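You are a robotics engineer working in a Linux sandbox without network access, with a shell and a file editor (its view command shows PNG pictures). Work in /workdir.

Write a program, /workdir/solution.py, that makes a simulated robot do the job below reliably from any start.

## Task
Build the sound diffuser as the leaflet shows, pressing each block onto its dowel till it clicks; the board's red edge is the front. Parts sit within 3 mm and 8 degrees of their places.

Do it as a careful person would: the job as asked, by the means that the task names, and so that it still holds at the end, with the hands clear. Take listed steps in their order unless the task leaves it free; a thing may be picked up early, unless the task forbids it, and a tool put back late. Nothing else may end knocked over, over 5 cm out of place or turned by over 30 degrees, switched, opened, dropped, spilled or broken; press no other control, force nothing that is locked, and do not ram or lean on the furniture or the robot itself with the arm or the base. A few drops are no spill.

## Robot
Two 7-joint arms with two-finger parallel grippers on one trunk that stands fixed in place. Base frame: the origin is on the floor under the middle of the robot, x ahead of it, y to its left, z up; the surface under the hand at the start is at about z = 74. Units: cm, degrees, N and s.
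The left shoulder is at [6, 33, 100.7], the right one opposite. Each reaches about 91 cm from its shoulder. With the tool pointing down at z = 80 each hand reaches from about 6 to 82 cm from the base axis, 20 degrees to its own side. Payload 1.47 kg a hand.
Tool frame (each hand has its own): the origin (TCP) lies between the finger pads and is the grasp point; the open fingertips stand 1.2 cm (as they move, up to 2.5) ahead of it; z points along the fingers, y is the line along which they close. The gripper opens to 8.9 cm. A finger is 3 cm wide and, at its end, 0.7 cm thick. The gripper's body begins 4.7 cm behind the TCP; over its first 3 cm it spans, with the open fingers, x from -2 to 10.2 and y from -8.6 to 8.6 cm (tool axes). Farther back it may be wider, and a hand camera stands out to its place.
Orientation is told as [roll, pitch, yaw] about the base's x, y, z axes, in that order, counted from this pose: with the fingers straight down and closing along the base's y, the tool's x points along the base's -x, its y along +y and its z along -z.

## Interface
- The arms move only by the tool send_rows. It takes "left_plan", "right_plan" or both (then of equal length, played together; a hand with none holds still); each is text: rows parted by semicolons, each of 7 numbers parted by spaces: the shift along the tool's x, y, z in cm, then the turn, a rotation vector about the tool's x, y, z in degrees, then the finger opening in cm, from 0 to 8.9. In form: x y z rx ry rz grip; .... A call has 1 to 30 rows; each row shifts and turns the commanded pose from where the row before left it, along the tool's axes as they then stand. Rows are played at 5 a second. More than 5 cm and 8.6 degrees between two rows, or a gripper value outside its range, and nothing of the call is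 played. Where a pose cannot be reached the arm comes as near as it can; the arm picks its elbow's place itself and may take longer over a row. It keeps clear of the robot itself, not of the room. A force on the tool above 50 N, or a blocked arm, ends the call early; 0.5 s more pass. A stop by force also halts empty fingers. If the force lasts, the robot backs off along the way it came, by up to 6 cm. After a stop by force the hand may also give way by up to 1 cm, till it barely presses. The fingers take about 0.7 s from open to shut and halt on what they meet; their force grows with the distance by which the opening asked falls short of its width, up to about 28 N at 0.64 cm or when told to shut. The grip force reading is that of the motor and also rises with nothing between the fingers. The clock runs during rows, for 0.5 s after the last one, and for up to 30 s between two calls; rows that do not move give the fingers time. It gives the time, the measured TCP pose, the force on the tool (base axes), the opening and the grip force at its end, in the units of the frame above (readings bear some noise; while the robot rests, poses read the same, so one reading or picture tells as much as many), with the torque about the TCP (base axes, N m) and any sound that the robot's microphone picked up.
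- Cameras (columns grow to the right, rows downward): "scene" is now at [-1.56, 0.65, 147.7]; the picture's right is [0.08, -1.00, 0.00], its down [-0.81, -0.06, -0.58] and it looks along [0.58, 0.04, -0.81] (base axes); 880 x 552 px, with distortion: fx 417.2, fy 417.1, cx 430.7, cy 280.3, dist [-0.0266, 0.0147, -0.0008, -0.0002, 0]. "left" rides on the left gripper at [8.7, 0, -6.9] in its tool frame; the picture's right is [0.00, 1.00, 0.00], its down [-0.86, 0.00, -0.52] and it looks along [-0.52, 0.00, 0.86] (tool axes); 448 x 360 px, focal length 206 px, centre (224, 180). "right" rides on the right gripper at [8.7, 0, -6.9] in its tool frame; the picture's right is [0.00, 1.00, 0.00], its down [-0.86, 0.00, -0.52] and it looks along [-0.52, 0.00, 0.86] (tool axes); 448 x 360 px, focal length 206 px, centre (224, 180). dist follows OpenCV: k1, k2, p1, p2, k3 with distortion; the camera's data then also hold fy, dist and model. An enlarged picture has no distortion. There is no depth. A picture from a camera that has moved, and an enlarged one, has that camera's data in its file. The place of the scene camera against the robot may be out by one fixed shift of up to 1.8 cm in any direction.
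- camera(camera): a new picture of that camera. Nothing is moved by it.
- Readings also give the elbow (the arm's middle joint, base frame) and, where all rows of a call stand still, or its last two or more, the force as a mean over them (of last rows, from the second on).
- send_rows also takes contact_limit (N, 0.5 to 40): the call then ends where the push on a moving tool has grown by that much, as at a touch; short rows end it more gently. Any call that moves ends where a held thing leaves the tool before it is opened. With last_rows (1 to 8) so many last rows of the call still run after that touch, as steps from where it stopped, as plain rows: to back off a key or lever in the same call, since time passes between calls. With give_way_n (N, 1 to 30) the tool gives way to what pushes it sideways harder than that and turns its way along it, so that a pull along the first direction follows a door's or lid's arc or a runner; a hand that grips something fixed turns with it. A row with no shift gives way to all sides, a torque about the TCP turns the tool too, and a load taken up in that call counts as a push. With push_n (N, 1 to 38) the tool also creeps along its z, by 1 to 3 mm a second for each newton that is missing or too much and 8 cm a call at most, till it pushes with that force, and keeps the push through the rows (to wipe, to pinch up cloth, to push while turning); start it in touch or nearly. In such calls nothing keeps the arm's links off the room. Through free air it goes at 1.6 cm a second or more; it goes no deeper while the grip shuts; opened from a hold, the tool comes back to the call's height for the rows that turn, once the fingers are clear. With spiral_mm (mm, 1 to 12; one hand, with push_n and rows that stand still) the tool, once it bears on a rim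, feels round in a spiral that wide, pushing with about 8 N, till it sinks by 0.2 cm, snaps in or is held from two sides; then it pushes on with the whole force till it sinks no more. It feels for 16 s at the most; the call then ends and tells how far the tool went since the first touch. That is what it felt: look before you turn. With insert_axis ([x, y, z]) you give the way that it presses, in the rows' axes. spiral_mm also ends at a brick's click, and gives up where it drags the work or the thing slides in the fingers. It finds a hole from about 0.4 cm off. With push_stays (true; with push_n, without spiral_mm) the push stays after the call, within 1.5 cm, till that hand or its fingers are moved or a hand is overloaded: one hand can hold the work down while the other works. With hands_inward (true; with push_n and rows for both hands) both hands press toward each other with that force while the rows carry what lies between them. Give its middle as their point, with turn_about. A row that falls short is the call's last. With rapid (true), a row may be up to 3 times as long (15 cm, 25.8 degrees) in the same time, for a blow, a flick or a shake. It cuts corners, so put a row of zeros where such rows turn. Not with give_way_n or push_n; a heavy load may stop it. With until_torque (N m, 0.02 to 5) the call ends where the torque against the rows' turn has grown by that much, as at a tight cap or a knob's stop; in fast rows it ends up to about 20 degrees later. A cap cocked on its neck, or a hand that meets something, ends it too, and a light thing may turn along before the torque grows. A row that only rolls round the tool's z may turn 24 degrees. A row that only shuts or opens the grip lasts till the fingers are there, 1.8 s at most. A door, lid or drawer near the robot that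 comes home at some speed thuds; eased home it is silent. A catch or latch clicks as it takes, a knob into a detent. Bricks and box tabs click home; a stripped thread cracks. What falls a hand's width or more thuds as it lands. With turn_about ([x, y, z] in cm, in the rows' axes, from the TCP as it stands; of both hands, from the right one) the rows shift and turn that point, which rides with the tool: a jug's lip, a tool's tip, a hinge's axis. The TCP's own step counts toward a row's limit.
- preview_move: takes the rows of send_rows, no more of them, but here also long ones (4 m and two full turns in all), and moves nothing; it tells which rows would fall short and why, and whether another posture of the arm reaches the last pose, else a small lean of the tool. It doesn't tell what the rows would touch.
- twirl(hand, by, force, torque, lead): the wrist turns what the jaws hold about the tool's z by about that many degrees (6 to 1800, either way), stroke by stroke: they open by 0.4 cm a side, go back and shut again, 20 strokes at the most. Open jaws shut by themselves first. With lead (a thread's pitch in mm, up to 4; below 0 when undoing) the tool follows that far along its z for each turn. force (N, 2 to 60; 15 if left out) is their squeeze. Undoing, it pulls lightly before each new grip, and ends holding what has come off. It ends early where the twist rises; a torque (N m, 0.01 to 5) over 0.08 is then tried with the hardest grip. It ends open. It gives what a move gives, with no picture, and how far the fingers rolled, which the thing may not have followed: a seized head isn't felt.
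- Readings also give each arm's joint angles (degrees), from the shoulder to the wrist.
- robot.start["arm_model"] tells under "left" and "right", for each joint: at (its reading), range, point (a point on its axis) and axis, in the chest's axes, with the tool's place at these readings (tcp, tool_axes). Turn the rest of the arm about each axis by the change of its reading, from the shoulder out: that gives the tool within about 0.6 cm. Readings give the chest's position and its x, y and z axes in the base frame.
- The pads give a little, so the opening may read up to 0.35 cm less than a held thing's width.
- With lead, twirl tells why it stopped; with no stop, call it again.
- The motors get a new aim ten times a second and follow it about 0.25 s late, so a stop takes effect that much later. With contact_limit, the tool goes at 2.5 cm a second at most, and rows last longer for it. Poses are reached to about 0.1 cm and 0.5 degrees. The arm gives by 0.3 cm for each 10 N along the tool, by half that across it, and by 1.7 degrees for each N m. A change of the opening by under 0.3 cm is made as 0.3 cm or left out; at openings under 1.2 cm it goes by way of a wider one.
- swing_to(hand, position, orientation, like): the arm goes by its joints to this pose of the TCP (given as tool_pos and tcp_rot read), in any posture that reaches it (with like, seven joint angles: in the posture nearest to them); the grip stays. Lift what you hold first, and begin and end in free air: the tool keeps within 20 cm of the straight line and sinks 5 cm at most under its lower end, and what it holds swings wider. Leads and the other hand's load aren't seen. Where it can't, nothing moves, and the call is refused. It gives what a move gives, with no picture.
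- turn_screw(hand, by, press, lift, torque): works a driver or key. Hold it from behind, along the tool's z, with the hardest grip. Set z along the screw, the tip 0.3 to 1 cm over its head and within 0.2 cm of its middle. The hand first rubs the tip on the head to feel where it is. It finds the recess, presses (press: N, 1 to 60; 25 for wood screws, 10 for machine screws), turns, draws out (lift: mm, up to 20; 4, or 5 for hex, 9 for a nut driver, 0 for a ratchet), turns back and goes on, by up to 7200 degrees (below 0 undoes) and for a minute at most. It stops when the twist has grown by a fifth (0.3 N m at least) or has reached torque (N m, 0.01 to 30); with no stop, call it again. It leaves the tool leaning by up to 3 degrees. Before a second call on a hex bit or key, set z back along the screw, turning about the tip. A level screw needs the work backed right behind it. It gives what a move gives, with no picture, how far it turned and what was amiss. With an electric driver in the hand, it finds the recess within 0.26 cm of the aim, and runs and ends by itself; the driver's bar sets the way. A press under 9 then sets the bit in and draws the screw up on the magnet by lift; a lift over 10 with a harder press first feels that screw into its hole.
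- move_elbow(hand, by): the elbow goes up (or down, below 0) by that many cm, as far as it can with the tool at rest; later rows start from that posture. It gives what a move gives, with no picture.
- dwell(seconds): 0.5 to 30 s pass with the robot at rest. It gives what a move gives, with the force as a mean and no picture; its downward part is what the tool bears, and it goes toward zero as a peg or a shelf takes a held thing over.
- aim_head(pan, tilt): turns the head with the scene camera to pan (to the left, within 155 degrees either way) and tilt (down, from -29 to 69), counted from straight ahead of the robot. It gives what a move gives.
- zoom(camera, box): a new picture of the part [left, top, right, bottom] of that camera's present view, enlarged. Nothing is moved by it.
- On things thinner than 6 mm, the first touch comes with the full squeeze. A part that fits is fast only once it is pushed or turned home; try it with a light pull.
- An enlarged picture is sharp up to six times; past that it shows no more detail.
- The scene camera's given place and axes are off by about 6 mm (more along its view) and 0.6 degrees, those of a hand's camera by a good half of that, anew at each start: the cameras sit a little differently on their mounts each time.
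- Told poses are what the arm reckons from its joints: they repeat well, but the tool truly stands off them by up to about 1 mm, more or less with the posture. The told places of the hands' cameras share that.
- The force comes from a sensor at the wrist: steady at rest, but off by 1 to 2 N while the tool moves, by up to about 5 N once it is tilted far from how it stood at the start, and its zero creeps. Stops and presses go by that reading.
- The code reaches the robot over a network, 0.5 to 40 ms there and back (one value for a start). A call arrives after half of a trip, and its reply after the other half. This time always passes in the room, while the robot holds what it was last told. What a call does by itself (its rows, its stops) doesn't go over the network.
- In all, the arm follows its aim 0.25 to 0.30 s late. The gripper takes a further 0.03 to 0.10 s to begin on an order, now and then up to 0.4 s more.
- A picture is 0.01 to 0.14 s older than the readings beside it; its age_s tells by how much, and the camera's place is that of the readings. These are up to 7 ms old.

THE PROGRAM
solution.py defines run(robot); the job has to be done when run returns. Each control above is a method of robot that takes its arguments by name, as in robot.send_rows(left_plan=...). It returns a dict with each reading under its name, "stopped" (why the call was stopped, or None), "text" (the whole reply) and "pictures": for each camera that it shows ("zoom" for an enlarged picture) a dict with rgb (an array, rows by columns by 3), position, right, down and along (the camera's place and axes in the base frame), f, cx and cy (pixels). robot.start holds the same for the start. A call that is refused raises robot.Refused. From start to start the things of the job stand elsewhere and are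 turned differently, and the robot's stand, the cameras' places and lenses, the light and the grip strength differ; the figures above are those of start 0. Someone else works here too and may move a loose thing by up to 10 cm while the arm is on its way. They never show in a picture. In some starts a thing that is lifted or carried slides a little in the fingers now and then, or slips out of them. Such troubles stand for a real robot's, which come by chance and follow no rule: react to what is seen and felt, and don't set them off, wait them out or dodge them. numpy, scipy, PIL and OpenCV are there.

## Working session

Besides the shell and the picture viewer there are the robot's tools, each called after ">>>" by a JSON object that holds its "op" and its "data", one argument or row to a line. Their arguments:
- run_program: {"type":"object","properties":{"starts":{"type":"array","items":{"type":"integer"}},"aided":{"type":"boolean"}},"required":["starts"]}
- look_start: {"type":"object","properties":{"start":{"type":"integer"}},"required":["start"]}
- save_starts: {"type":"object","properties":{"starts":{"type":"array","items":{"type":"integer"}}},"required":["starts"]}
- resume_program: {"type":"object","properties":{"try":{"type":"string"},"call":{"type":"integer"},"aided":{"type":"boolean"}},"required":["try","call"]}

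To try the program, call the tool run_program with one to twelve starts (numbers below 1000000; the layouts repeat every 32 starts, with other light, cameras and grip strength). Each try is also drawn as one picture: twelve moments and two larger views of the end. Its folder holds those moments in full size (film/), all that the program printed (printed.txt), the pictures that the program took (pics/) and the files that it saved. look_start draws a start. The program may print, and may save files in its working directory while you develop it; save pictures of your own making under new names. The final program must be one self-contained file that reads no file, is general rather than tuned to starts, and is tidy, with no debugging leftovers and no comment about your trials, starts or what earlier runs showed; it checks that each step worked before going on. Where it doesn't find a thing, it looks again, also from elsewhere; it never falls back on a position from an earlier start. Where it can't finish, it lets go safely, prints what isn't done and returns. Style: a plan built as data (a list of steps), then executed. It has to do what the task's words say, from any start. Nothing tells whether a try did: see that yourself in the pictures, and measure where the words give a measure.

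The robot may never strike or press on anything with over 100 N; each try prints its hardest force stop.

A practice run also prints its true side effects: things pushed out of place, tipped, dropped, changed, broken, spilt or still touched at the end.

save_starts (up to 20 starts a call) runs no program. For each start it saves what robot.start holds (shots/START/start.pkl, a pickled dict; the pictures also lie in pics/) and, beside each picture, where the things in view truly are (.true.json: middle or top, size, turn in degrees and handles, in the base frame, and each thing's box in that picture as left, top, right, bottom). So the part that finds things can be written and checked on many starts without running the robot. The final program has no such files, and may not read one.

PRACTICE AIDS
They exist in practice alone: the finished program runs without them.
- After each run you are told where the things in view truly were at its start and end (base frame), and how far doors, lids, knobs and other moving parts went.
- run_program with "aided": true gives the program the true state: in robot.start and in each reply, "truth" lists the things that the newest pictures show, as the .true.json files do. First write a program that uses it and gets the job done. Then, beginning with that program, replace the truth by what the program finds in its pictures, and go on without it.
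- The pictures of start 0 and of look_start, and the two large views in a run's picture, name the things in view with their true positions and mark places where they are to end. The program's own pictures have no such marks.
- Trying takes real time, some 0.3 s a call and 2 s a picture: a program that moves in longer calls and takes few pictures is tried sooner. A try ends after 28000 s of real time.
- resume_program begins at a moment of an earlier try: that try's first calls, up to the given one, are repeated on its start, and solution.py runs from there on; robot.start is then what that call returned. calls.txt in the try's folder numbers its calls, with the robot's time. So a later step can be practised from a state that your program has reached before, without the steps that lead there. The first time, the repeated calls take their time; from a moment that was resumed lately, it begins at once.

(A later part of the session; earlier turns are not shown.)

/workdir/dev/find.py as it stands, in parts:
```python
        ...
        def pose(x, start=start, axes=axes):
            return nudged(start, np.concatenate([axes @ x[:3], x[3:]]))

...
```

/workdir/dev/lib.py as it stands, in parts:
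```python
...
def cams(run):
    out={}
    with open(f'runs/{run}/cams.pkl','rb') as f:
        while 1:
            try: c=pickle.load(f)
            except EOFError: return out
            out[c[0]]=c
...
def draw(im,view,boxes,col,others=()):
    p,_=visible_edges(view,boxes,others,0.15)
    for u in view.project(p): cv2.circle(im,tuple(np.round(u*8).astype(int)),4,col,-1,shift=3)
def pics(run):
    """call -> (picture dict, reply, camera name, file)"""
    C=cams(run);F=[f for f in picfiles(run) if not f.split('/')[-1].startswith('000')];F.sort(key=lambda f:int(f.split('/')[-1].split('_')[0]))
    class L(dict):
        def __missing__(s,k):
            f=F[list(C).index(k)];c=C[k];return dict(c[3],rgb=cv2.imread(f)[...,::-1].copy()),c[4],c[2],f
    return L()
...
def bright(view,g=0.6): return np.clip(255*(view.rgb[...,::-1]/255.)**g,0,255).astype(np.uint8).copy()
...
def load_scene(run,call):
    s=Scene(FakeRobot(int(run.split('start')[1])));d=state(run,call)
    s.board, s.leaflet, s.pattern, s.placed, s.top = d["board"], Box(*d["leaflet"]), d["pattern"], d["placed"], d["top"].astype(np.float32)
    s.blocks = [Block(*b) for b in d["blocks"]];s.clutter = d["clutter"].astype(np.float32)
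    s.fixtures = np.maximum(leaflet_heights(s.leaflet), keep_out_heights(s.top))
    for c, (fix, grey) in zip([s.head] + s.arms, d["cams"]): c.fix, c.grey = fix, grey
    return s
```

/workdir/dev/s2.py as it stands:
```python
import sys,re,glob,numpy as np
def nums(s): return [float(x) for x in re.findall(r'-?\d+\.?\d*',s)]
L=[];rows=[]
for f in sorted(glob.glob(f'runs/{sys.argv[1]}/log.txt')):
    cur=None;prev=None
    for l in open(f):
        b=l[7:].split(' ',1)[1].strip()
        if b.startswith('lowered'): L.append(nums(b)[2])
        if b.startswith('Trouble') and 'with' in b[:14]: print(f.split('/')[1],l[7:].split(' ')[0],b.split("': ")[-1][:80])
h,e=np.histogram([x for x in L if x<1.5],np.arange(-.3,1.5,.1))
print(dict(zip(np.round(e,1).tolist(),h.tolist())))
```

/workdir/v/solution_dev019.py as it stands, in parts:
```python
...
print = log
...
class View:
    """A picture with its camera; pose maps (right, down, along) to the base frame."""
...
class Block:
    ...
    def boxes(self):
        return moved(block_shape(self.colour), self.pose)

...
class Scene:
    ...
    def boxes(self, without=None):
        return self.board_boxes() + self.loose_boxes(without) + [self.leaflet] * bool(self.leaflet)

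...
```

>>> {"op": "run_program", "data": {
  "starts": [9,10,15,17,18,19,22,23]
}}

```text
start 9: the program ran to its end; ended at 2299 s after 1701 calls; force stops 0; side effects: none; picture: runs/021_start9/film.png
truly, at the start (base frame, cm): diffuser board middle [62.5, 0.0, 75.5], turned -90.0 degrees; cream diffuser block middle [52.3, 16.1, 75.2], turned -2.0 degrees; cream diffuser block middle [44.7, 50.0, 75.2], turned 90.0 degrees; cream diffuser block middle [52.0, 31.3, 75.2], turned 99.0 degrees; cream diffuser block middle [73.2, 35.5, 75.2], turned -92.0 degrees; cream diffuser block middle [64.3, 28.6, 75.2], turned -48.0 degrees; orange diffuser block middle [43.2, -16.1, 76.0], turned 75.0 degrees; orange diffuser block middle [62.0, -26.0, 76.0], turned 69.0 degrees; orange diffuser block middle [53.0, -19.7, 76.0], turned -123.0 degrees; orange diffuser block middle [65.8, -54.0, 76.0], turned 155.0 degrees; teal diffuser block middle [70.6, 16.3, 76.0], turned 1.0 degrees; teal diffuser block middle [76.9, 26.6, 76.0], turned -133.0 degrees; teal diffuser block middle [64.9, 43.2, 76.0], turned -74.0 degrees; teal diffuser block middle [36.2, 19.2, 76.0], turned -78.0 degrees; teal diffuser block middle [63.1, 52.0, 76.0], turned -169.0 degrees; blue diffuser block middle [72.6, -29.9, 76.0], turned -118.0 degrees
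truly, at the end (base frame, cm): diffuser board middle [63.2, 2.7, 75.5], turned -80.0 degrees; cream diffuser block middle [68.6, 7.8, 77.1], turned 100.0 degrees; cream diffuser block middle [62.5, -5.9, 77.1], turned -81.0 degrees; cream diffuser block middle [57.0, 1.6, 77.1], turned 9.0 degrees; cream diffuser block middle [55.6, 9.8, 77.1], turned -171.0 degrees; orange diffuser block middle [57.7, -2.5, 78.3], turned 100.0 degrees; orange diffuser block middle [63.8, 11.2, 78.3], turned 9.0 degrees; orange diffuser block middle [70.0, -0.4, 78.3], turned 10.0 degrees; orange diffuser block middle [60.4, 6.4, 78.3], turned -170.0 degrees; teal diffuser block middle [58.4, -6.6, 79.6], turned 99.0 degrees; teal diffuser block middle [70.7, -4.5, 79.6], turned 9.0 degrees; teal diffuser block middle [67.9, 11.9, 79.6], turned 10.0 degrees; teal diffuser block middle [61.1, 2.3, 79.6], turned 10.0 degrees; teal diffuser block middle [56.3, 5.7, 79.6], turned 9.0 degrees; blue diffuser block middle [59.7, 10.5, 80.8], turned 10.0 degrees; blue diffuser block middle [66.6, -5.2, 80.8], turned 10.0 degrees
placed 19 troubles 13 sim 2298 real 1948

start 10: the program ran to its end; ended at 1959 s after 1444 calls; force stops 0; side effects: none; picture: runs/021_start10/film.png
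truly, at the start (base frame, cm): diffuser board middle [62.5, -10.0, 75.5], turned 179.0 degrees; cream diffuser block middle [67.8, 7.0, 75.2], turned -128.0 degrees; cream diffuser block middle [46.7, 7.1, 75.2], turned 94.0 degrees; cream diffuser block middle [63.3, 18.7, 75.2], turned 174.0 degrees; cream diffuser block middle [53.0, 16.3, 75.2], turned -91.0 degrees; cream diffuser block middle [46.1, -0.4, 75.2], turned -127.0 degrees; orange diffuser block middle [39.8, -21.3, 76.0], turned -130.0 degrees; orange diffuser block middle [44.5, -9.1, 76.0], turned -115.0 degrees; orange diffuser block middle [67.5, -41.2, 76.0], turned -31.0 degrees; orange diffuser block middle [42.4, -44.5, 76.0], turned 120.0 degrees; teal diffuser block middle [45.0, 25.7, 76.0], turned -53.0 degrees; teal diffuser block middle [32.4, 2.3, 76.0], turned 157.0 degrees; teal diffuser block middle [47.6, 40.2, 76.0], turned -84.0 degrees; teal diffuser block middle [71.4, 16.6, 76.0], turned -85.0 degrees; teal diffuser block middle [60.2, 31.0, 76.0], turned -147.0 degrees; blue diffuser block middle [63.1, -51.8, 76.0], turned 102.0 degrees
truly, at the end (base frame, cm): diffuser board middle [60.2, -10.2, 75.5], turned 179.0 degrees; cream diffuser block middle [51.9, -8.0, 77.1], turned 88.0 degrees; cream diffuser block middle [60.3, -4.0, 77.1], turned 178.0 degrees; cream diffuser block middle [64.3, -16.5, 77.1], turned -1.0 degrees; cream diffuser block middle [56.0, -12.2, 77.1], turned -90.0 degrees; orange diffuser block middle [64.4, -8.2, 78.3], turned 179.0 degrees; orange diffuser block middle [56.2, -3.9, 78.3], turned -2.0 degrees; orange diffuser block middle [55.9, -16.4, 78.3], turned -90.0 degrees; orange diffuser block middle [68.5, -12.5, 78.3], turned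 179.0 degrees; teal diffuser block middle [60.3, -8.1, 79.6], turned -91.0 degrees; teal diffuser block middle [52.0, -3.8, 79.6], turned -2.0 degrees; teal diffuser block middle [51.8, -16.3, 79.6], turned -1.0 degrees; teal diffuser block middle [64.5, -4.1, 79.6], turned 89.0 degrees; teal diffuser block middle [68.4, -16.6, 79.6], turned 89.0 degrees; blue diffuser block middle [56.1, -8.1, 80.8], turned -1.0 degrees; blue diffuser block middle [64.3, -12.4, 80.8], turned -1.0 degrees
placed 19 troubles 10 sim 1958 real 1701

start 15: the program ran to its end; ended at 1876 s after 1449 calls; force stops 0; side effects: none; picture: runs/021_start15/film.png
truly, at the start (base frame, cm): diffuser board middle [63.7, 5.5, 75.5], turned -91.0 degrees; cream diffuser block middle [80.5, 40.0, 75.2], turned 37.0 degrees; cream diffuser block middle [43.7, 41.7, 75.2], turned -174.0 degrees; cream diffuser block middle [73.2, 22.6, 75.2], turned 27.0 degrees; cream diffuser block middle [67.3, 50.9, 75.2], turned 81.0 degrees; cream diffuser block middle [61.5, 22.7, 75.2], turned 83.0 degrees; orange diffuser block middle [71.6, -12.7, 76.0], turned 6.0 degrees; orange diffuser block middle [40.6, -28.2, 76.0], turned -2.0 degrees; orange diffuser block middle [52.3, -42.3, 76.0], turned 80.0 degrees; orange diffuser block middle [42.3, -17.7, 76.0], turned 31.0 degrees; teal diffuser block middle [48.8, 28.6, 76.0], turned 34.0 degrees; teal diffuser block middle [55.7, 37.2, 76.0], turned 95.0 degrees; teal diffuser block middle [43.3, 14.3, 76.0], turned -165.0 degrees; teal diffuser block middle [63.1, 40.0, 76.0], turned 131.0 degrees; teal diffuser block middle [46.8, 52.9, 76.0], turned 146.0 degrees; blue diffuser block middle [43.4, 0.1, 76.0], turned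 -82.0 degrees
truly, at the end (base frame, cm): diffuser board middle [63.3, 5.3, 75.5], turned -90.0 degrees; cream diffuser block middle [57.1, 5.2, 77.1], turned -180.0 degrees; cream diffuser block middle [57.0, 13.6, 77.1], turned -90.0 degrees; cream diffuser block middle [61.3, -3.1, 77.1], turned 0.0 degrees; cream diffuser block middle [69.5, 9.5, 77.1], turned -90.0 degrees; orange diffuser block middle [57.1, 1.1, 78.3], turned 0.0 degrees; orange diffuser block middle [69.6, 1.1, 78.3], turned 1.0 degrees; orange diffuser block middle [65.4, 13.6, 78.3], turned -89.0 degrees; orange diffuser block middle [61.2, 9.4, 78.3], turned -180.0 degrees; teal diffuser block middle [69.6, -3.0, 79.6], turned 0.0 degrees; teal diffuser block middle [61.3, 5.3, 79.6], turned 0.0 degrees; teal diffuser block middle [57.1, -3.1, 79.6], turned -90.0 degrees; teal diffuser block middle [57.1, 9.4, 79.6], turned 0.0 degrees; teal diffuser block middle [69.5, 13.6, 79.6], turned -90.0 degrees; blue diffuser block middle [61.2, 13.6, 80.8], turned 0.0 degrees; blue diffuser block middle [61.3, 1.1, 80.8], turned -179.0 degrees
placed 19 troubles 9 sim 1875 real 1637

start 17: the program ran to its end; ended at 1740 s after 1344 calls; force stops 0; side effects: none; picture: runs/021_start17/film.png
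truly, at the start (base frame, cm): diffuser board middle [64.4, 8.0, 75.5], turned -90.0 degrees; cream diffuser block middle [53.4, 50.0, 75.2], turned -7.0 degrees; cream diffuser block middle [68.6, 50.2, 75.2], turned -129.0 degrees; cream diffuser block middle [61.8, 33.7, 75.2], turned 86.0 degrees; cream diffuser block middle [74.9, 33.3, 75.2], turned 91.0 degrees; cream diffuser block middle [45.8, 6.4, 75.2], turned -101.0 degrees; orange diffuser block middle [57.1, -25.6, 76.0], turned 115.0 degrees; orange diffuser block middle [48.7, -29.2, 76.0], turned -80.0 degrees; orange diffuser block middle [35.1, -8.7, 76.0], turned 67.0 degrees; orange diffuser block middle [64.0, -34.3, 76.0], turned 173.0 degrees; teal diffuser block middle [58.1, 27.0, 76.0], turned -174.0 degrees; teal diffuser block middle [35.9, 17.3, 76.0], turned 2.0 degrees; teal diffuser block middle [67.2, 60.0, 76.0], turned -71.0 degrees; teal diffuser block middle [44.0, 14.9, 76.0], turned 145.0 degrees; teal diffuser block middle [58.5, 42.3, 76.0], turned 32.0 degrees; blue diffuser block middle [47.0, -3.1, 76.0], turned 67.0 degrees
truly, at the end (base frame, cm): diffuser board middle [64.1, 7.9, 75.5], turned -90.0 degrees; cream diffuser block middle [66.2, 3.7, 77.1], turned 0.0 degrees; cream diffuser block middle [57.9, 7.9, 77.1], turned 0.0 degrees; cream diffuser block middle [57.9, 16.2, 77.1], turned 179.0 degrees; cream diffuser block middle [62.0, -0.5, 77.1], turned 91.0 degrees; cream diffuser block middle [70.4, 12.0, 77.1], turned 89.0 degrees; orange diffuser block middle [62.1, 12.0, 78.3], turned 0.0 degrees; orange diffuser block middle [66.2, 16.2, 78.3], turned -90.0 degrees; orange diffuser block middle [70.3, 3.7, 78.3], turned 0.0 degrees; orange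 diffuser block middle [57.9, 3.7, 78.3], turned 0.0 degrees; teal diffuser block middle [70.4, 16.2, 79.6], turned -90.0 degrees; teal diffuser block middle [70.3, -0.5, 79.6], turned -90.0 degrees; teal diffuser block middle [57.9, 12.0, 79.6], turned 0.0 degrees; teal diffuser block middle [57.8, -0.4, 79.6], turned 0.0 degrees; teal diffuser block middle [62.0, 7.9, 79.6], turned 0.0 degrees; blue diffuser block middle [70.4, 7.8, 80.8], turned 90.0 degrees
placed 19 troubles 6 sim 1740 real 1517

start 18: the program ran to its end; ended at 1787 s after 1376 calls; force stops 0; side effects: none; picture: runs/021_start18/film.png
truly, at the start (base frame, cm): diffuser board middle [62.1, -5.9, 75.5], turned 93.0 degrees; cream diffuser block middle [45.2, 27.8, 75.2], turned 48.0 degrees; cream diffuser block middle [62.3, 11.7, 75.2], turned 177.0 degrees; cream diffuser block middle [49.7, 43.9, 75.2], turned 142.0 degrees; cream diffuser block middle [33.6, 30.6, 75.2], turned 157.0 degrees; cream diffuser block middle [45.8, 6.9, 75.2], turned -39.0 degrees; orange diffuser block middle [42.4, -2.0, 76.0], turned 141.0 degrees; orange diffuser block middle [44.9, -43.5, 76.0], turned -33.0 degrees; orange diffuser block middle [65.0, -42.7, 76.0], turned 172.0 degrees; orange diffuser block middle [48.1, -54.7, 76.0], turned 157.0 degrees; teal diffuser block middle [32.6, 11.0, 76.0], turned -165.0 degrees; teal diffuser block middle [50.5, 16.7, 76.0], turned -85.0 degrees; teal diffuser block middle [74.1, 12.7, 76.0], turned -149.0 degrees; teal diffuser block middle [60.4, 22.0, 76.0], turned -42.0 degrees; teal diffuser block middle [52.4, 32.5, 76.0], turned -89.0 degrees; blue diffuser block middle [61.7, -31.5, 76.0], turned 172.0 degrees
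truly, at the end (base frame, cm): diffuser board middle [61.3, -5.7, 75.5], turned 93.0 degrees; cream diffuser block middle [63.0, 2.7, 77.1], turned 93.0 degrees; cream diffuser block middle [55.3, -10.2, 77.1], turned -177.0 degrees; cream diffuser block middle [59.0, -1.7, 77.1], turned -88.0 degrees; cream diffuser block middle [67.6, -5.4, 77.1], turned 92.0 degrees; cream diffuser block middle [68.0, -13.7, 77.1], turned -87.0 degrees; orange diffuser block middle [67.3, -1.3, 78.3], turned 3.0 degrees; orange diffuser block middle [54.9, -1.9, 78.3], turned -177.0 degrees; orange diffuser block middle [59.7, -14.2, 78.3], turned 93.0 degrees; orange diffuser block middle [63.6, -9.8, 78.3], turned -87.0 degrees; teal diffuser block middle [54.7, 2.2, 79.6], turned -88.0 degrees; teal diffuser block middle [67.8, -9.6, 79.6], turned 2.0 degrees; teal diffuser block middle [55.5, -14.4, 79.6], turned -87.0 degrees; teal diffuser block middle [63.4, -5.6, 79.6], turned 2.0 degrees; teal diffuser block middle [67.1, 2.9, 79.6], turned -178.0 degrees; blue diffuser block middle [59.5, -10.0, 80.8], turned -87.0 degrees
placed 19 troubles 6 sim 1786 real 1570

start 19: the program ran to its end; ended at 1876 s after 1463 calls; force stops 0; side effects: none; picture: runs/021_start19/film.png
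truly, at the start (base frame, cm): diffuser board middle [64.4, 5.1, 75.5], turned 78.0 degrees; cream diffuser block middle [59.0, 45.1, 75.2], turned 97.0 degrees; cream diffuser block middle [65.5, 36.3, 75.2], turned 162.0 degrees; cream diffuser block middle [37.5, 6.9, 75.2], turned -41.0 degrees; cream diffuser block middle [60.4, 29.7, 75.2], turned -80.0 degrees; cream diffuser block middle [34.0, 20.4, 75.2], turned 175.0 degrees; orange diffuser block middle [43.5, -28.5, 76.0], turned 38.0 degrees; orange diffuser block middle [34.1, -35.4, 76.0], turned -33.0 degrees; orange diffuser block middle [67.2, -36.6, 76.0], turned 12.0 degrees; orange diffuser block middle [75.0, -17.7, 76.0], turned 100.0 degrees; teal diffuser block middle [50.3, 28.7, 76.0], turned -92.0 degrees; teal diffuser block middle [35.6, 46.8, 76.0], turned -38.0 degrees; teal diffuser block middle [47.0, 48.5, 76.0], turned 99.0 degrees; teal diffuser block middle [70.5, 25.8, 76.0], turned -65.0 degrees; teal diffuser block middle [42.5, 23.7, 76.0], turned -127.0 degrees; blue diffuser block middle [39.9, -18.2, 76.0], turned 111.0 degrees
truly, at the end (base frame, cm): diffuser board middle [63.3, 6.3, 75.5], turned 78.0 degrees; cream diffuser block middle [56.3, 3.6, 77.1], turned 167.0 degrees; cream diffuser block middle [62.1, 10.8, 77.1], turned 167.0 degrees; cream diffuser block middle [69.4, 5.0, 77.1], turned 78.0 degrees; cream diffuser block middle [67.1, 14.0, 77.1], turned 168.0 degrees; cream diffuser block middle [67.6, -3.1, 77.1], turned 166.0 degrees; orange diffuser block middle [64.4, 1.8, 78.3], turned -102.0 degrees; orange diffuser block middle [70.3, 9.1, 78.3], turned -13.0 degrees; orange diffuser block middle [58.1, 11.7, 78.3], turned 78.0 degrees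; orange diffuser block middle [59.5, -1.4, 78.3], turned -102.0 degrees; teal diffuser block middle [65.3, 5.9, 79.6], turned -102.0 degrees; teal diffuser block middle [58.9, 15.8, 79.6], turned 167.0 degrees; teal diffuser block middle [68.5, 1.0, 79.6], turned -13.0 degrees; teal diffuser block middle [55.4, -0.5, 79.6], turned -12.0 degrees; teal diffuser block middle [71.1, 13.2, 79.6], turned -102.0 degrees; blue diffuser block middle [66.2, 10.0, 80.8], turned -102.0 degrees
placed 19 troubles 7 sim 1876 real 1622

start 22: the program ran to its end; ended at 1835 s after 1429 calls; force stops 0; side effects: none; picture: runs/021_start22/film.png
truly, at the start (base frame, cm): diffuser board middle [65.4, 3.3, 75.5], turned -3.0 degrees; cream diffuser block middle [68.8, 35.3, 75.2], turned 69.0 degrees; cream diffuser block middle [65.3, 55.8, 75.2], turned -85.0 degrees; cream diffuser block middle [66.1, 20.4, 75.2], turned -63.0 degrees; cream diffuser block middle [47.3, 46.4, 75.2], turned 155.0 degrees; cream diffuser block middle [45.5, 33.7, 75.2], turned 89.0 degrees; orange diffuser block middle [65.4, -38.3, 76.0], turned 16.0 degrees; orange diffuser block middle [64.2, -15.6, 76.0], turned -118.0 degrees; orange diffuser block middle [41.7, -13.5, 76.0], turned -66.0 degrees; orange diffuser block middle [58.9, -50.5, 76.0], turned -80.0 degrees; teal diffuser block middle [78.4, -14.5, 76.0], turned 144.0 degrees; teal diffuser block middle [47.8, 21.9, 76.0], turned 13.0 degrees; teal diffuser block middle [58.0, 23.4, 76.0], turned 127.0 degrees; teal diffuser block middle [72.1, 45.4, 76.0], turned 178.0 degrees; teal diffuser block middle [60.2, 45.9, 76.0], turned 179.0 degrees; blue diffuser block middle [60.8, -25.9, 76.0], turned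 57.0 degrees
truly, at the end (base frame, cm): diffuser board middle [64.1, 3.6, 75.5], turned -4.0 degrees; cream diffuser block middle [55.3, -2.0, 77.1], turned 177.0 degrees; cream diffuser block middle [60.3, 10.1, 77.1], turned -94.0 degrees; cream diffuser block middle [63.6, -2.6, 77.1], turned -3.0 degrees; cream diffuser block middle [68.4, 5.4, 77.1], turned 177.0 degrees; cream diffuser block middle [72.2, 1.0, 77.1], turned 177.0 degrees; orange diffuser block middle [55.9, 6.3, 78.3], turned 176.0 degrees; orange diffuser block middle [59.8, 1.8, 78.3], turned -94.0 degrees; orange diffuser block middle [68.6, 9.6, 78.3], turned -94.0 degrees; orange diffuser block middle [67.8, -2.9, 78.3], turned -94.0 degrees; teal diffuser block middle [59.5, -2.3, 79.6], turned 176.0 degrees; teal diffuser block middle [56.2, 10.4, 79.6], turned -3.0 degrees; teal diffuser block middle [72.8, 9.3, 79.6], turned -94.0 degrees; teal diffuser block middle [63.9, 1.6, 79.6], turned -94.0 degrees; teal diffuser block middle [71.9, -3.2, 79.6], turned -93.0 degrees; blue diffuser block middle [68.1, 1.3, 80.8], turned 86.0 degrees
placed 19 troubles 7 sim 1834 real 1603

start 23: the program ran to its end; ended at 1761 s after 1396 calls; force stops 0; side effects: none; picture: runs/021_start23/film.png
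truly, at the start (base frame, cm): diffuser board middle [57.5, 9.7, 75.5], turned 93.0 degrees; cream diffuser block middle [62.7, 63.1, 75.2], turned 78.0 degrees; cream diffuser block middle [61.6, 42.9, 75.2], turned 152.0 degrees; cream diffuser block middle [41.2, 62.5, 75.2], turned 39.0 degrees; cream diffuser block middle [41.8, 17.4, 75.2], turned -138.0 degrees; cream diffuser block middle [38.7, 3.3, 75.2], turned -33.0 degrees; orange diffuser block middle [59.8, -12.0, 76.0], turned 59.0 degrees; orange diffuser block middle [45.4, -19.5, 76.0], turned 155.0 degrees; orange diffuser block middle [35.4, -15.6, 76.0], turned -168.0 degrees; orange diffuser block middle [57.3, -27.3, 76.0], turned -154.0 degrees; teal diffuser block middle [58.5, 29.0, 76.0], turned -106.0 degrees; teal diffuser block middle [44.3, 50.7, 76.0], turned -43.0 degrees; teal diffuser block middle [39.7, 30.2, 76.0], turned 78.0 degrees; teal diffuser block middle [38.3, 40.3, 76.0], turned 155.0 degrees; teal diffuser block middle [51.0, 40.9, 76.0], turned 167.0 degrees; blue diffuser block middle [69.9, -18.3, 76.0], turned -99.0 degrees
truly, at the end (base frame, cm): diffuser board middle [56.8, 9.8, 75.5], turned 93.0 degrees; cream diffuser block middle [50.8, 5.4, 77.1], turned -176.0 degrees; cream diffuser block middle [58.4, 18.3, 77.1], turned -177.0 degrees; cream diffuser block middle [63.0, 10.2, 77.1], turned 4.0 degrees; cream diffuser block middle [54.5, 13.9, 77.1], turned -87.0 degrees; cream diffuser block middle [63.5, 1.9, 77.1], turned 4.0 degrees; orange diffuser block middle [50.3, 13.7, 78.3], turned 3.0 degrees; orange diffuser block middle [55.2, 1.4, 78.3], turned 4.0 degrees; orange diffuser block middle [59.1, 5.8, 78.3], turned -175.0 degrees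; orange diffuser block middle [62.8, 14.3, 78.3], turned 94.0 degrees; teal diffuser block middle [58.9, 10.0, 79.6], turned -87.0 degrees; teal diffuser block middle [50.1, 17.8, 79.6], turned -86.0 degrees; teal diffuser block middle [63.3, 6.0, 79.6], turned 94.0 degrees; teal diffuser block middle [51.0, 1.2, 79.6], turned -177.0 degrees; teal diffuser block middle [62.6, 18.5, 79.6], turned -86.0 degrees; blue diffuser block middle [54.9, 5.6, 80.8], turned -87.0 degrees
placed 19 troubles 8 sim 1760 real 1576
```

```bash
cd /workdir; cp solution.py v/solution_dev021.py; python dev/s2.py '021*' | cut -c1-190 | head -120
```

```text
021_start10 #219 injected drop.
021_start10 #384 the right arm stopped 41.0 cm and 119 degrees short of its goal.
021_start10 #455 the orange block's hole is at its other end.
021_start10 #543 the orange block's hole is at its other end.
021_start10 #620 the right arm stopped 13.0 cm and 83 degrees short of its goal.
021_start10 #678 the teal block's hole is at its other end.
021_start10 #717 injected drop.
021_start10 #1123 the right arm stopped 1.8 cm and 2 degrees short of its goal.
021_start10 #1151 injected drop.
021_start10 #1212 the right arm stopped 18.8 cm and 51 degrees short of its goal.
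021_start15 #93 the left arm stopped 16.1 cm and 65 degrees short of its goal.
021_start15 #195 injected drop.
021_start15 #219 the fingers missed the cream block.
021_start15 #293 the left arm stopped 7.7 cm and 4 degrees short of its goal.
021_start15 #469 the left arm stopped 0.0 cm and 0 degrees short of its goal.
021_start15 #808 injected drop.
021_start15 #1112 the blue block's hole is at its other end.
021_start15 #1258 the right arm stopped 21.2 cm and 90 degrees short of its goal.
021_start15 #1320 the blue block has shifted too far in the fingers.
021_start17 #179 injected drop.
021_start17 #671 injected drop.
021_start17 #826 the teal block is not square between the fingers.
021_start17 #918 the teal block is not square between the fingers.
021_start17 #1151 the right arm stopped 11.5 cm and 34 degrees short of its goal.
021_start17 #1193 injected drop.
021_start18 #373 injected drop.
021_start18 #410 the orange block's hole is at its other end.
021_start18 #522 the orange block is not where it was.
021_start18 #538 the right arm stopped 23.3 cm and 101 degrees short of its goal.
021_start18 #889 injected drop.
021_start18 #1305 injected drop.
021_start19 #252 injected drop.
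021_start19 #278 the right arm stopped 10.0 cm and 97 degrees short of its goal.
021_start19 #547 injected drop.
021_start19 #733 the teal block's hole is at its other end.
021_start19 #1117 the blue block's hole is at its other end.
021_start19 #1147 the right arm stopped 2.1 cm and 2 degrees short of its goal.
021_start19 #1397 injected drop.
021_start22 #171 injected drop.
021_start22 #555 the right arm stopped 22.0 cm and 127 degrees short of its goal.
021_start22 #636 the left arm stopped 19.5 cm and 57 degrees short of its goal.
021_start22 #851 the right arm stopped 21.7 cm and 76 degrees short of its goal.
021_start22 #904 the teal block's hole is at its other end.
021_start22 #1346 the right arm stopped 0.3 cm and 4 degrees short of its goal.
021_start22 #1379 the right arm stopped 38.8 cm and 34 degrees short of its goal.
021_start23 #385 injected drop.
021_start23 #496 injected drop.
021_start23 #666 the left arm stopped 7.9 cm and 29 degrees short of its goal.
021_start23 #702 the fingers missed the teal block.
021_start23 #751 the teal block's hole is at its other end.
021_start23 #1012 the right arm stopped 16.6 cm and 56 degrees short of its goal.
021_start23 #1235 injected drop.
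021_start23 #1349 the blue block is not square between the fingers.
021_start9 #334 injected drop.
021_start9 #458 the orange block has shifted too far in the fingers.
021_start9 #702 the teal block's hole is at its other end.
021_start9 #739 injected drop.
021_start9 #1126 injected drop.
021_start9 #1166 something is in the way on the board.
021_start9 #1197 something is in the way on the board.
021_start9 #1229 something is in the way on the board.
021_start9 #1260 something is in the way on the board.
021_start9 #1292 something is in the way on the board.
021_start9 #1318 the left arm stopped 0.8 cm and 1 degrees short of its goal.
021_start9 #1350 the left arm stopped 0.8 cm and 1 degrees short of its goal.
021_start9 #1379 the left arm stopped 0.7 cm and 1 degrees short of its goal.
{-0.3: 1, -0.2: 2, -0.1: 21, 0.0: 53, 0.1: 46, 0.2: 25, 0.3: 4, 0.4: 0, 0.5: 4, 0.6: 0, 0.7: 11, 0.8: 19, 0.9: 24, 1.0: 23, 1.1: 6, 1.2: 2, 1.3: 0}
```

```bash
cd /workdir; for s in 9 10 15 17 18 19 22 23; do grep -B3 "short of its goal" runs/021_start$s/log.txt | grep -v "^--" | awk -v s=$s '/!!/{r=$0} /short of/{print s, $2, substr($0, index($0,"stopped")), "|", substr(r,index(r,"!!"),120); r=""}'; done
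```

```text
9 #1318 stopped 0.8 cm and 1 degrees short of its goal. | 
9 #1350 stopped 0.8 cm and 1 degrees short of its goal. | 
9 #1379 stopped 0.7 cm and 1 degrees short of its goal. | 
10 #384 stopped 41.0 cm and 119 degrees short of its goal. | !! ['stopped (right hand): the held thing left the tool; the commanded pose is now the measured one'] stopped (right han
10 #620 stopped 13.0 cm and 83 degrees short of its goal. | !! ['stopped (right hand): the held thing left the tool; the commanded pose is now the measured one'] stopped (right han
10 #1123 stopped 1.8 cm and 2 degrees short of its goal. | 
10 #1212 stopped 18.8 cm and 51 degrees short of its goal. | !! ['stopped (right hand): the held thing left the tool; the commanded pose is now the measured one'] stopped (right han
15 #93 stopped 16.1 cm and 65 degrees short of its goal. | !! ['stopped (left hand): the held thing left the tool; the commanded pose is now the measured one'] stopped (left hand)
15 #293 stopped 7.7 cm and 4 degrees short of its goal. | !! ['stopped (left hand): the held thing left the tool; the commanded pose is now the measured one'] stopped (left hand)
15 #469 stopped 0.0 cm and 0 degrees short of its goal. | !! ['stopped (left hand): the held thing left the tool; the commanded pose is now the measured one'] stopped (left hand)
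15 #1258 stopped 21.2 cm and 90 degrees short of its goal. | !! ['stopped (right hand): the held thing left the tool; the commanded pose is now the measured one'] stopped (right han
17 #1151 stopped 11.5 cm and 34 degrees short of its goal. | !! ['stopped (right hand): the held thing left the tool; the commanded pose is now the measured one'] stopped (right han
18 #538 stopped 23.3 cm and 101 degrees short of its goal. | !! ['heard: thud', 'stopped (right hand): the held thing left the tool; the commanded pose is now the measured one'] sto
19 #278 stopped 10.0 cm and 97 degrees short of its goal. | !! ['stopped (right hand): the held thing left the tool; the commanded pose is now the measured one'] stopped (right han
19 #1147 stopped 2.1 cm and 2 degrees short of its goal. | !! ['stopped (right hand): the held thing left the tool; the commanded pose is now the measured one'] stopped (right han
22 #555 stopped 22.0 cm and 127 degrees short of its goal. | !! ['stopped (right hand): the held thing left the tool; the commanded pose is now the measured one'] stopped (right han
22 #636 stopped 19.5 cm and 57 degrees short of its goal. | !! ['heard: thud', 'stopped (left hand): the held thing left the tool; the commanded pose is now the measured one'] stop
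22 #851 stopped 21.7 cm and 76 degrees short of its goal. | !! ['stopped (right hand): the held thing left the tool; the commanded pose is now the measured one'] stopped (right han
22 #1346 stopped 0.3 cm and 4 degrees short of its goal. | !! ['stopped (right hand): the held thing left the tool; the commanded pose is now the measured one'] stopped (right han
22 #1379 stopped 38.8 cm and 34 degrees short of its goal. | !! ['stopped (right hand): the held thing left the tool; the commanded pose is now the measured one'] stopped (right han
23 #666 stopped 7.9 cm and 29 degrees short of its goal. | !! ['stopped (left hand): the held thing left the tool; the commanded pose is now the measured one'] stopped (left hand)
23 #1012 stopped 16.6 cm and 56 degrees short of its goal. | !! ['stopped (right hand): the held thing left the tool; the commanded pose is now the measured one'] stopped (right han
```

```bash
cd /workdir; awk '{n=substr($2,2)+0} n>=1100 && n<=1440' runs/021_start9/log.txt | cut -c1-200 | grep -v "hole \|track board\|checkpoint" | head -120
```

```text
1495.2 #1106   sight hold share 1.0 n 0 moved [-0.07 -0.09 -0.08] [-0.03 -0.01 -0.05] down [ 0.71 -0.    0.71]
1499.7 #1109   set down at [ 0.03  0.05 -0.04] F [-0.9 -0.1 -0.1]
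1502.5 #1111 MOVE right blue insert from [ 37.5 -17.5  79. ] to [67.81 -0.89 80.73] tilt 12/12 cost 1.4 open 5.7 cert 1.0
1512.1 #1116   sight block share 1.00 n 52 moved [ 0.14 -0.19 -0.02] 0.2
1526.6 #1124 INJECTED DROP blue 14
1529.2 #1126 Trouble with 'press a blue block on in column 3, row 4 from the front': injected drop.
1536.5 #1134   survey {'c': 0, 'o': 0, 't': 0, 'b': 5} missing []
1536.5 #1135 MOVE right blue stand from [ 53.79 -43.17  76.  ] to [ 54. -43.  79.] tilt 45/-45 cost 2.0 open 5.7 cert 14.164862595104099
1543.4 #1138   sight block share 0.86 n 38 moved [ 0.13 -0.29 -0.  ] 0.1
1557.3 #1146   sight hold share 1.0 n 0 moved [-0.02 -0.08 -0.02] [-0.07 -0.1   0.01] down [ 0.71 -0.    0.71]
1562.1 #1149   set down at [ 0.05  0.04 -0.03] F [-2.3  1.2 -0.5]
1564.5 #1151 MOVE right blue insert from [ 54. -43.  79.] to [67.81 -0.89 80.73] tilt 12/12 cost 1.4 open 5.7 cert 14.164862595104099
1568.7 #1154   sight block share 0.98 n 50 moved [ 0.2   0.21 -0.01] 0.3
1580.3 #1164   sight hold share 1.0 n 0 moved [ 0.02  0.04 -0.04] [-0.08  0.3   0.01] down [-0.21 -0.    0.98]
1580.3 #1164   sight board share 0.53 n 353 moved [-0.29  0.19  0.03] 0.27
1582.6 #1166 Trouble with 'press a blue block on in column 3, row 4 from the front': something is in the way on the board.
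1584.4 #1169   sight hold share 1.0 n 0 moved [ 0.    0.02 -0.  ] [-0.07  0.12  0.01] down [-0.21 -0.    0.98]
1589.3 #1172   sight hold share 1.0 n 0 moved [-0.   -0.03  0.03] [-0.15  0.05 -0.02] down [-0.2   0.    0.98]
1593.9 #1175   set down at [ 0.05  0.06 -0.01] F [-2.2  0.6 -0.6]
1599.0 #1182   survey {'c': 0, 'o': 0, 't': 0, 'b': 5} missing []
1599.0 #1182 MOVE right blue insert from [ 58.35 -27.87  79.  ] to [68.01 -0.57 80.76] tilt 12/12 cost 1.6 open 5.7 cert 17.164862595104097
1602.3 #1185   sight block share 0.98 n 46 moved [ 0.1  -0.11 -0.01] 0.0
1615.7 #1195   sight hold share 1.0 n 0 moved [-0.02 -0.    0.  ] [0.07 0.   0.02] down [-0.21 -0.    0.98]
1615.7 #1195   sight board share 0.58 n 399 moved [-0.44  0.3   0.02] 1.62
1618.0 #1197 Trouble with 'press a blue block on in column 3, row 4 from the front': something is in the way on the board.
1620.7 #1200   sight hold share 1.0 n 0 moved [-0.14  0.04  0.11] [-0.04 -0.41  0.03] down [-0.21 -0.    0.98]
1627.2 #1204   sight hold share 1.0 n 0 moved [-0.01  0.06 -0.21] [-0.21 -0.41  0.01] down [-0.22 -0.    0.98]
1631.9 #1207   set down at [-0.    0.05  0.01] F [-1.8  0.8 -0.3]
1638.0 #1214   survey {'c': 0, 'o': 0, 't': 0, 'b': 5} missing []
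1638.0 #1214 MOVE right blue insert from [ 49.33 -23.31  79.  ] to [68.31  0.04 80.78] tilt 12/12 cost 1.5 open 5.7 cert 20.164862595104097
1642.1 #1217   sight block share 1.00 n 51 moved [ 0.08 -0.15 -0.02] 0.8
1655.5 #1227   sight hold share 1.0 n 0 moved [ 0.02  0.03 -0.01] [-0.    0.15  0.03] down [-0.21 -0.    0.98]
1655.5 #1227   sight board share 0.55 n 366 moved [-0.36  0.26  0.  ] 1.41
1657.8 #1229 Trouble with 'press a blue block on in column 3, row 4 from the front': something is in the way on the board.
1659.8 #1232   sight hold share 1.0 n 0 moved [-0.01 -0.02 -0.03] [-0.02 -0.46 -0.  ] down [-0.2  -0.    0.98]
1664.5 #1235   sight hold share 1.0 n 0 moved [-0.18  0.09  0.02] [-0.12 -0.15  0.04] down [-0.22  0.    0.98]
1669.1 #1238   set down at [-0.    0.   -0.14] F [-1.7  0.7 -0.3]
1675.2 #1245   survey {'c': 0, 'o': 0, 't': 0, 'b': 5} missing []
1675.2 #1245 MOVE right blue insert from [ 58.34 -27.84  79.  ] to [68.57  0.55 80.78] tilt 12/12 cost 2.1 open 5.7 cert 23.164862595104097
1679.9 #1248   sight block share 0.98 n 50 moved [ 0.12 -0.19 -0.02] 0.4
1693.7 #1258   sight hold share 1.0 n 0 moved [0.06 0.07 0.05] [-0.13  0.27  0.04] down [-0.21 -0.    0.98]
1693.7 #1258   sight board share 0.52 n 342 moved [-0.24  0.17  0.02] 0.96
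1696.0 #1260 Trouble with 'press a blue block on in column 3, row 4 from the front': something is in the way on the board.
1697.8 #1263   sight hold share 1.0 n 0 moved [ 0.01  0.02 -0.01] [-0.09 -0.3   0.01] down [-0.21 -0.    0.98]
1701.9 #1266   sight hold share 1.0 n 0 moved [-0.06 -0.01 -0.09] [-0.13 -0.23 -0.01] down [-0.21  0.    0.98]
1706.5 #1269   set down at [ 0.01  0.01 -0.02] F [-2.   0.7 -0.4]
1712.3 #1276   survey {'c': 0, 'o': 0, 't': 0, 'b': 5} missing []
1712.3 #1276 MOVE left blue insert from [41.99 -2.46 79.  ] to [68.73  0.9  80.8 ] tilt 12/12 cost 1.9 open 5.7 cert 26.164862595104097
1717.8 #1280   sight block share 0.88 n 43 moved [-0.02 -0.03 -0.02] 0.2
1730.6 #1290   sight hold share 1.0 n 0 moved [-0.02 -0.12  0.09] [-0.09 -0.07 -0.07] down [-0.21 -0.    0.98]
1730.6 #1290   sight board share 0.63 n 396 moved [-0.36  0.14 -0.04] 0.78
1733.0 #1292 Trouble with 'press a blue block on in column 3, row 4 from the front': something is in the way on the board.
1734.8 #1295   sight hold share 1.0 n 0 moved [-0.01 -0.04  0.01] [-0.09  0.03 -0.03] down [-0.21 -0.    0.98]
1738.5 #1298   sight hold share 1.0 n 0 moved [-0.02  0.04 -0.01] [-0.12 -0.13  0.02] down [-0.21  0.    0.98]
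1743.5 #1301   set down at [ 0.06 -0.01 -0.14] F [-0.9 -0.1 -0.3]
1749.3 #1308   survey {'c': 0, 'o': 0, 't': 0, 'b': 5} missing []
1749.3 #1308 MOVE left blue insert from [60.04 24.2  79.  ] to [69.24  2.15 80.77] tilt -12/-12 cost 1.9 open 5.7 cert 29.164862595104097
1754.4 #1311   sight block share 1.00 n 56 moved [ 0.    0.18 -0.03] 0.0
1765.8 #1318 Trouble with 'press a blue block on in column 3, row 4 from the front': the left arm stopped 0.8 cm and 1 degrees short of its goal.
1767.6 #1321   sight hold share 1.0 n 0 moved [0.01 0.01 0.07] [-0.01  0.3   0.02] down [ 0.21 -0.    0.98]
1777.5 #1326   sight hold share 1.0 n 0 moved [ 0.03 -0.14  0.02] [ 0.02 -0.09 -0.07] down [ 0.22 -0.    0.98]
1782.3 #1329   set down at [ 0.01 -0.07 -0.17] F [-0.9  0.1  0.1]
1789.3 #1337   survey {'c': 0, 'o': 0, 't': 0, 'b': 5} missing []
1789.3 #1337 MOVE left blue insert from [ 43.68 -10.04  79.  ] to [69.24  2.15 80.77] tilt -12/-12 cost 1.6 open 5.7 cert 32.1648625951041
1794.4 #1341   sight block share 0.98 n 55 moved [-0.15 -0.08 -0.02] 0.4
1810.6 #1350 Trouble with 'press a blue block on in column 3, row 4 from the front': the left arm stopped 0.8 cm and 1 degrees short of its goal.
1812.5 #1353   sight hold share 1.0 n 0 moved [0.05 0.02 0.09] [-0.06 -0.21  0.05] down [0.21 0.   0.98]
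1815.9 #1356   sight hold share 1.0 n 0 moved [-0.01 -0.01  0.04] [-0.01 -0.1  -0.  ] down [0.21 0.   0.98]
1820.7 #1359   set down at [ 0.01 -0.02 -0.16] F [-1.1  0.2  0.3]
1828.5 #1367   survey {'c': 0, 'o': 0, 't': 0, 'b': 5} missing []
1828.5 #1367 MOVE left blue insert from [43.6  -9.94 79.  ] to [69.24  2.15 80.77] tilt 24/24 cost 1.9 open 5.7 cert 35.1648625951041
1835.5 #1371   sight block share 1.00 n 36 moved [ 0.    0.   -0.01] 0.0
1848.9 #1379 Trouble with 'press a blue block on in column 3, row 4 from the front': the left arm stopped 0.7 cm and 1 degrees short of its goal.
1850.9 #1382   sight hold share 1.0 n 0 moved [ 0.07 -0.1   0.07] [-0.07  0.18 -0.02] down [-0.41  0.    0.91]
1855.7 #1385   sight hold share 1.0 n 0 moved [ 0.02 -0.03  0.01] [-0.05  0.36  0.01] down [-0.41  0.    0.91]
1860.5 #1388   set down at [ 0.05 -0.01 -0.08] F [-0.8 -0.2 -0.4]
1866.1 #1395   survey {'c': 0, 'o': 0, 't': 0, 'b': 4} missing ['blue']
1881.5 #1403   stray? blue at [72.77  6.09 78.  ] views 3 middle [69.77  6.09 80.5 ]
1881.5 #1403   stray blue share 0.80 cover 0.95 n 148 at [70.1   6.38 81.75] axis [-0.14  0.62  0.77]
1881.5 #1403 MOVE left blue stand from [70.1   6.38 81.75] to [43.5 -5.5 79. ] tilt 40/0 cost 2.5 open 5.7 cert 3.0
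1891.3 #1407   sight block share 1.00 n 62 moved [ 0.01  0.05 -0.02] 1.4
1910.3 #1418   sight hold share 1.0 n 0 moved [ 0.03 -0.05  0.07] [-0.09  0.31 -0.02] down [-0.  0.  1.]
1915.3 #1421   set down at [ 0.03 -0.05 -0.15] F [-0.9 -0.2 -0.1]
1917.5 #1423 MOVE left blue insert from [43.5 -5.5 79. ] to [69.36  3.57 80.77] tilt 12/12 cost 1.5 open 5.7 cert 3.0
1923.8 #1427   sight block share 0.88 n 42 moved [ 0.25  0.05 -0.02] 0.1
1937.3 #1437   sight hold share 1.0 n 0 moved [ 0.01 -0.1   0.15] [-0.09  0.32 -0.05] down [-0.21 -0.    0.98]
1937.3 #1437   sight board share 0.77 n 491 moved [-0.23  0.01 -0.01] 0.07
```

```bash
cd /workdir; ls runs/021_start9 | grep -v "^ck" ; sed -n '1316,1320p;1348,1351p' runs/021_start9/calls.txt | cut -c1-400; echo; sed -n '1120,1125p' runs/021_start10/calls.txt | cut -c1-400;  awk '{n=substr($2,2)+0} n>=1105 && n<=1140' runs/021_start10/log.txt | cut -c1-200 | grep -v "hole \|track board\|checkpoint"; ls runs/021_start9/pics | awk -F_ '$1>=1126 && $1<=1166'; cat dev/lib.py
```

```text
calls.txt
cams.pkl
dump.pkl
film
film.png
log.txt
pics
printed.txt
solution.py
1316 1772.7 s swing_to
1317 1776.4 s swing_to
1318 1777.5 s swing_to
1319 1777.5 s zoom
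1320 1778.5 s send_rows
1348 1815.9 s swing_to
1349 1815.9 s zoom
1350 1816.9 s send_rows
1351 1818.3 s send_rows

1120 1508.5 s send_rows
1121 1512.0 s swing_to
1122 1515.4 s swing_to
1123 1516.4 s swing_to
1124 1517.2 s send_rows
1125 1518.2 s dwell
1489.4 #1106 == press a blue block on in column 2, row 3 from the front
1492.5 #1111   survey {'c': 0, 'o': 0, 't': 0, 'b': 4} missing []
1492.5 #1111 MOVE right blue stand from [ 53.47 -66.06  76.  ] to [ 52.5 -65.5  79. ] tilt 60/-30 cost 1.8 open 5.7 cert 1.0
1500.5 #1115   sight block share 0.86 n 38 moved [ 0.09 -0.47 -0.02] 0.2
1516.4 #1123 Trouble with 'press a blue block on in column 2, row 3 from the front': the right arm stopped 1.8 cm and 2 degrees short of its goal.
1518.2 #1126   sight hold share 1.0 n 0 moved [1.23 0.   1.49] [ -0.01 -11.74   0.  ] down [0.51 0.   0.86]
1521.2 #1129   sight hold share 1.0 n 0 moved [0.86 0.01 2.21] [ 0.01 -0.19  0.01] down [ 0.32 -0.    0.95]
1525.2 #1132   set down at [ 0.09  0.03 -0.05] F [-1.   0.6 -0.3]
1532.2 #1139   survey {'c': 0, 'o': 0, 't': 0, 'b': 4} missing []
1532.2 #1139 MOVE right blue insert from [ 46.55 -51.66  79.  ] to [ 64.42 -12.41  80.71] tilt 0/-0 cost 2.3 open 5.7 cert 1.0
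1138_scene.json
1138_scene.png
1139_zoom.json
1139_zoom.png
1140_zoom.json
1140_zoom.png
1143_zoom.json
1143_zoom.png
1147_zoom.json
1147_zoom.png
1152_zoom.json
1152_zoom.png
1160_zoom.json
1160_zoom.png
import pickle,os,glob,sys,time
for f in ('head','geo','vis','kit','find','arm','room','plan','scene','act'): exec(open(f'/workdir/dev/{f}.py').read())
import zlib
np.set_printoptions(precision=2,suppress=True,linewidth=170)
def log(*a): print(*a)
def note_reply(*a): pass
def log_scene(s): pass
def dump(*a): pass
def cams(run):
    out={}
    with open(f'runs/{run}/cams.pkl','rb') as f:
        while 1:
            try: c=pickle.load(f)
            except EOFError: return out
            out[c[0]]=c
def picfiles(run): return sorted(glob.glob(f'runs/{run}/pics/*.png'))
def state(run,call):
    k=max(int(f.split('ck')[-1][:-4]) for f in glob.glob(f'runs/{run}/ck*.bin') if int(f.split('ck')[-1][:-4])<=call)
    return pickle.loads(zlib.decompress(open(f'runs/{run}/ck{k}.bin','rb').read()))
def draw(im,view,boxes,col,others=()):
    p,_=visible_edges(view,boxes,others,0.15)
    for u in view.project(p): cv2.circle(im,tuple(np.round(u*8).astype(int)),4,col,-1,shift=3)
def pics(run):
    """call -> (picture dict, reply, camera name, file)"""
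    C=cams(run);F=[f for f in picfiles(run) if not f.split('/')[-1].startswith('000')];F.sort(key=lambda f:int(f.split('/')[-1].split('_')[0]))
    class L(dict):
        def __missing__(s,k):
            f=F[list(C).index(k)];c=C[k];return dict(c[3],rgb=cv2.imread(f)[...,::-1].copy()),c[4],c[2],f
    return L()
class FakeRobot:
    def __init__(s,n): s.start=pickle.load(open(f'shots/{n%32}/start.pkl','rb'))
def hand_view(run,call,P=None,gap=4.0):
    p,r,name,f=(P or pics(run))[call];st=state(run,call);arm=Arm(FakeRobot(int(run.split('start')[1])),name);arm.pose=View(p).told@inverse(arm.mount);arm.gap=gap
    arm.fix,arm.grey=st['cams'][1 if name=='left' else 2]
    return arm,View(p,arm.fix,arm.blockers()),st
def dumps(run,kind):
    out=[]
    with open(f'runs/{run}/dump.pkl','rb') as f:
        while 1:
            try: c=pickle.load(f)
            except EOFError: return out
            if c[0]==kind: out.append(c[1:])
def hold_cases(pattern):
    for run in sorted(glob.glob('runs/'+pattern)):
        run=run[5:];P=pics(run)
        for call,colour,name,pose,gap,exp,held,best in dumps(run,'hold'):
            yield run,call,colour,pose,gap,exp,held,(lambda run=run,call=call,P=P,gap=gap:hand_view(run,call,P,gap))
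def bright(view,g=0.6): return np.clip(255*(view.rgb[...,::-1]/255.)**g,0,255).astype(np.uint8).copy()
def grid(ims,cols,scale,out='v/m.png'):
    ims=[cv2.resize(i,(int(448*scale),int(360*scale)),interpolation=cv2.INTER_AREA) for i in ims];ims+=[ims[0]*0]*(-len(ims)%cols)
    cv2.imwrite(out,np.vstack([np.hstack(ims[k:k+cols]) for k in range(0,len(ims),cols)]))
def load_scene(run,call):
    s=Scene(FakeRobot(int(run.split('start')[1])));d=state(run,call)
    s.board, s.leaflet, s.pattern, s.placed, s.top = d["board"], Box(*d["leaflet"]), d["pattern"], d["placed"], d["top"].astype(np.float32)
    s.blocks = [Block(*b) for b in d["blocks"]];s.clutter = d["clutter"].astype(np.float32)
    s.fixtures = np.maximum(leaflet_heights(s.leaflet), keep_out_heights(s.top))
    for c, (fix, grey) in zip([s.head] + s.arms, d["cams"]): c.fix, c.grey = fix, grey
    return s
```

```bash
cd /workdir; cat > dev/r12.py <<'EOF'
exec(open('dev/lib.py').read())
run='021_start9';P=pics(run);s=load_scene(run,1140)
for b in s.blocks: print(b.colour,b.centre,b.pose[:3,2],b.certainty,b.failures,b.examined)
s2=load_scene(run,1180)
for b in s2.blocks: print(b.colour,b.centre,b.pose[:3,2],b.certainty,b.failures,b.examined)
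ims=[]
for k in sorted(cams(run)):
    if 1127<=k<=1136 and P[k][2]=='scene':
        v=View(P[k][0],s.head.fix);im=bright(v,0.8)
        for b in s2.blocks: draw(im,v,b.boxes(),(0,0,255))
        print(k,im.shape);ims.append(im)
cv2.imwrite('v/m.png',np.vstack([np.hstack(ims[:2]),np.hstack((ims[2:]+[ims[0]*0]*2)[:2])]))
EOF
python dev/r12.py
```

```text
blue [ 53.67 -43.27  76.  ] [-0.31 -0.95 -0.  ] 14.164862595104099 0 True
blue [ 72.25 -18.47  76.  ] [0.76 0.65 0.  ] 5.034017131419797 0 True
blue [ 72.7  -29.98  76.  ] [-0.49 -0.87 -0.  ] 3.0 0 True
blue [ 63.47 -15.56  76.  ] [-0.97  0.26  0.  ] 1.0 0 True
blue [ 72.25 -18.46  76.  ] [0.76 0.65 0.  ] 5.034017131419797 0 True
blue [ 72.56 -29.85  76.  ] [-0.48 -0.88 -0.  ] 3.0 0 True
blue [ 63.47 -15.56  76.  ] [-0.97  0.26  0.  ] 1.0 0 True
blue [75.85  1.93 76.  ] [-0.65 -0.76 -0.  ] 1.0 0 True
blue [ 58.5 -28.   79. ] [0. 0. 1.] 17.164862595104097 1 True
1132 (552, 880, 3)
1133 (548, 880, 3)
1134 (548, 880, 3)
1135 (548, 880, 3)Traceback (most recent call last):
  File "/workdir/dev/r12.py", line 12, in <module>
    cv2.imwrite('v/m.png',np.vstack([np.hstack(ims[:2]),np.hstack((ims[2:]+[ims[0]*0]*2)[:2])]))
                                     ~~~~~~~~~^^^^^^^^^
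    return _nx.concatenate(arrs, 1, dtype=dtype, casting=casting)
           ~~~~~~~~~~~~~~~^^^^^^^^^^^^^^^^^^^^^^^^^^^^^^^^^^^^^^^
ValueError: all the input array dimensions except for the concatenation axis must match exactly, but along dimension 0, the array at index 0 has size 552 and the array at index 1 has size 548
```

View /workdir/v/m.png

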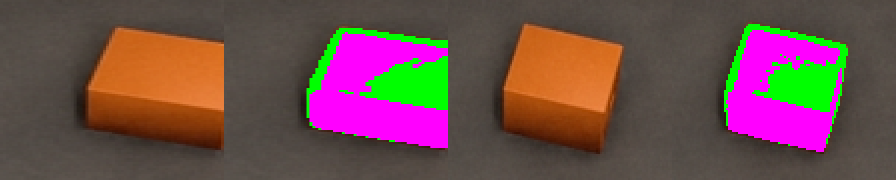

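```bash
cd /workdir; sed -i 's/ims.append(im)/ims.append(im[:548])/' dev/r12.py; python dev/r12.py >/dev/null
```

```text
(no output)
```

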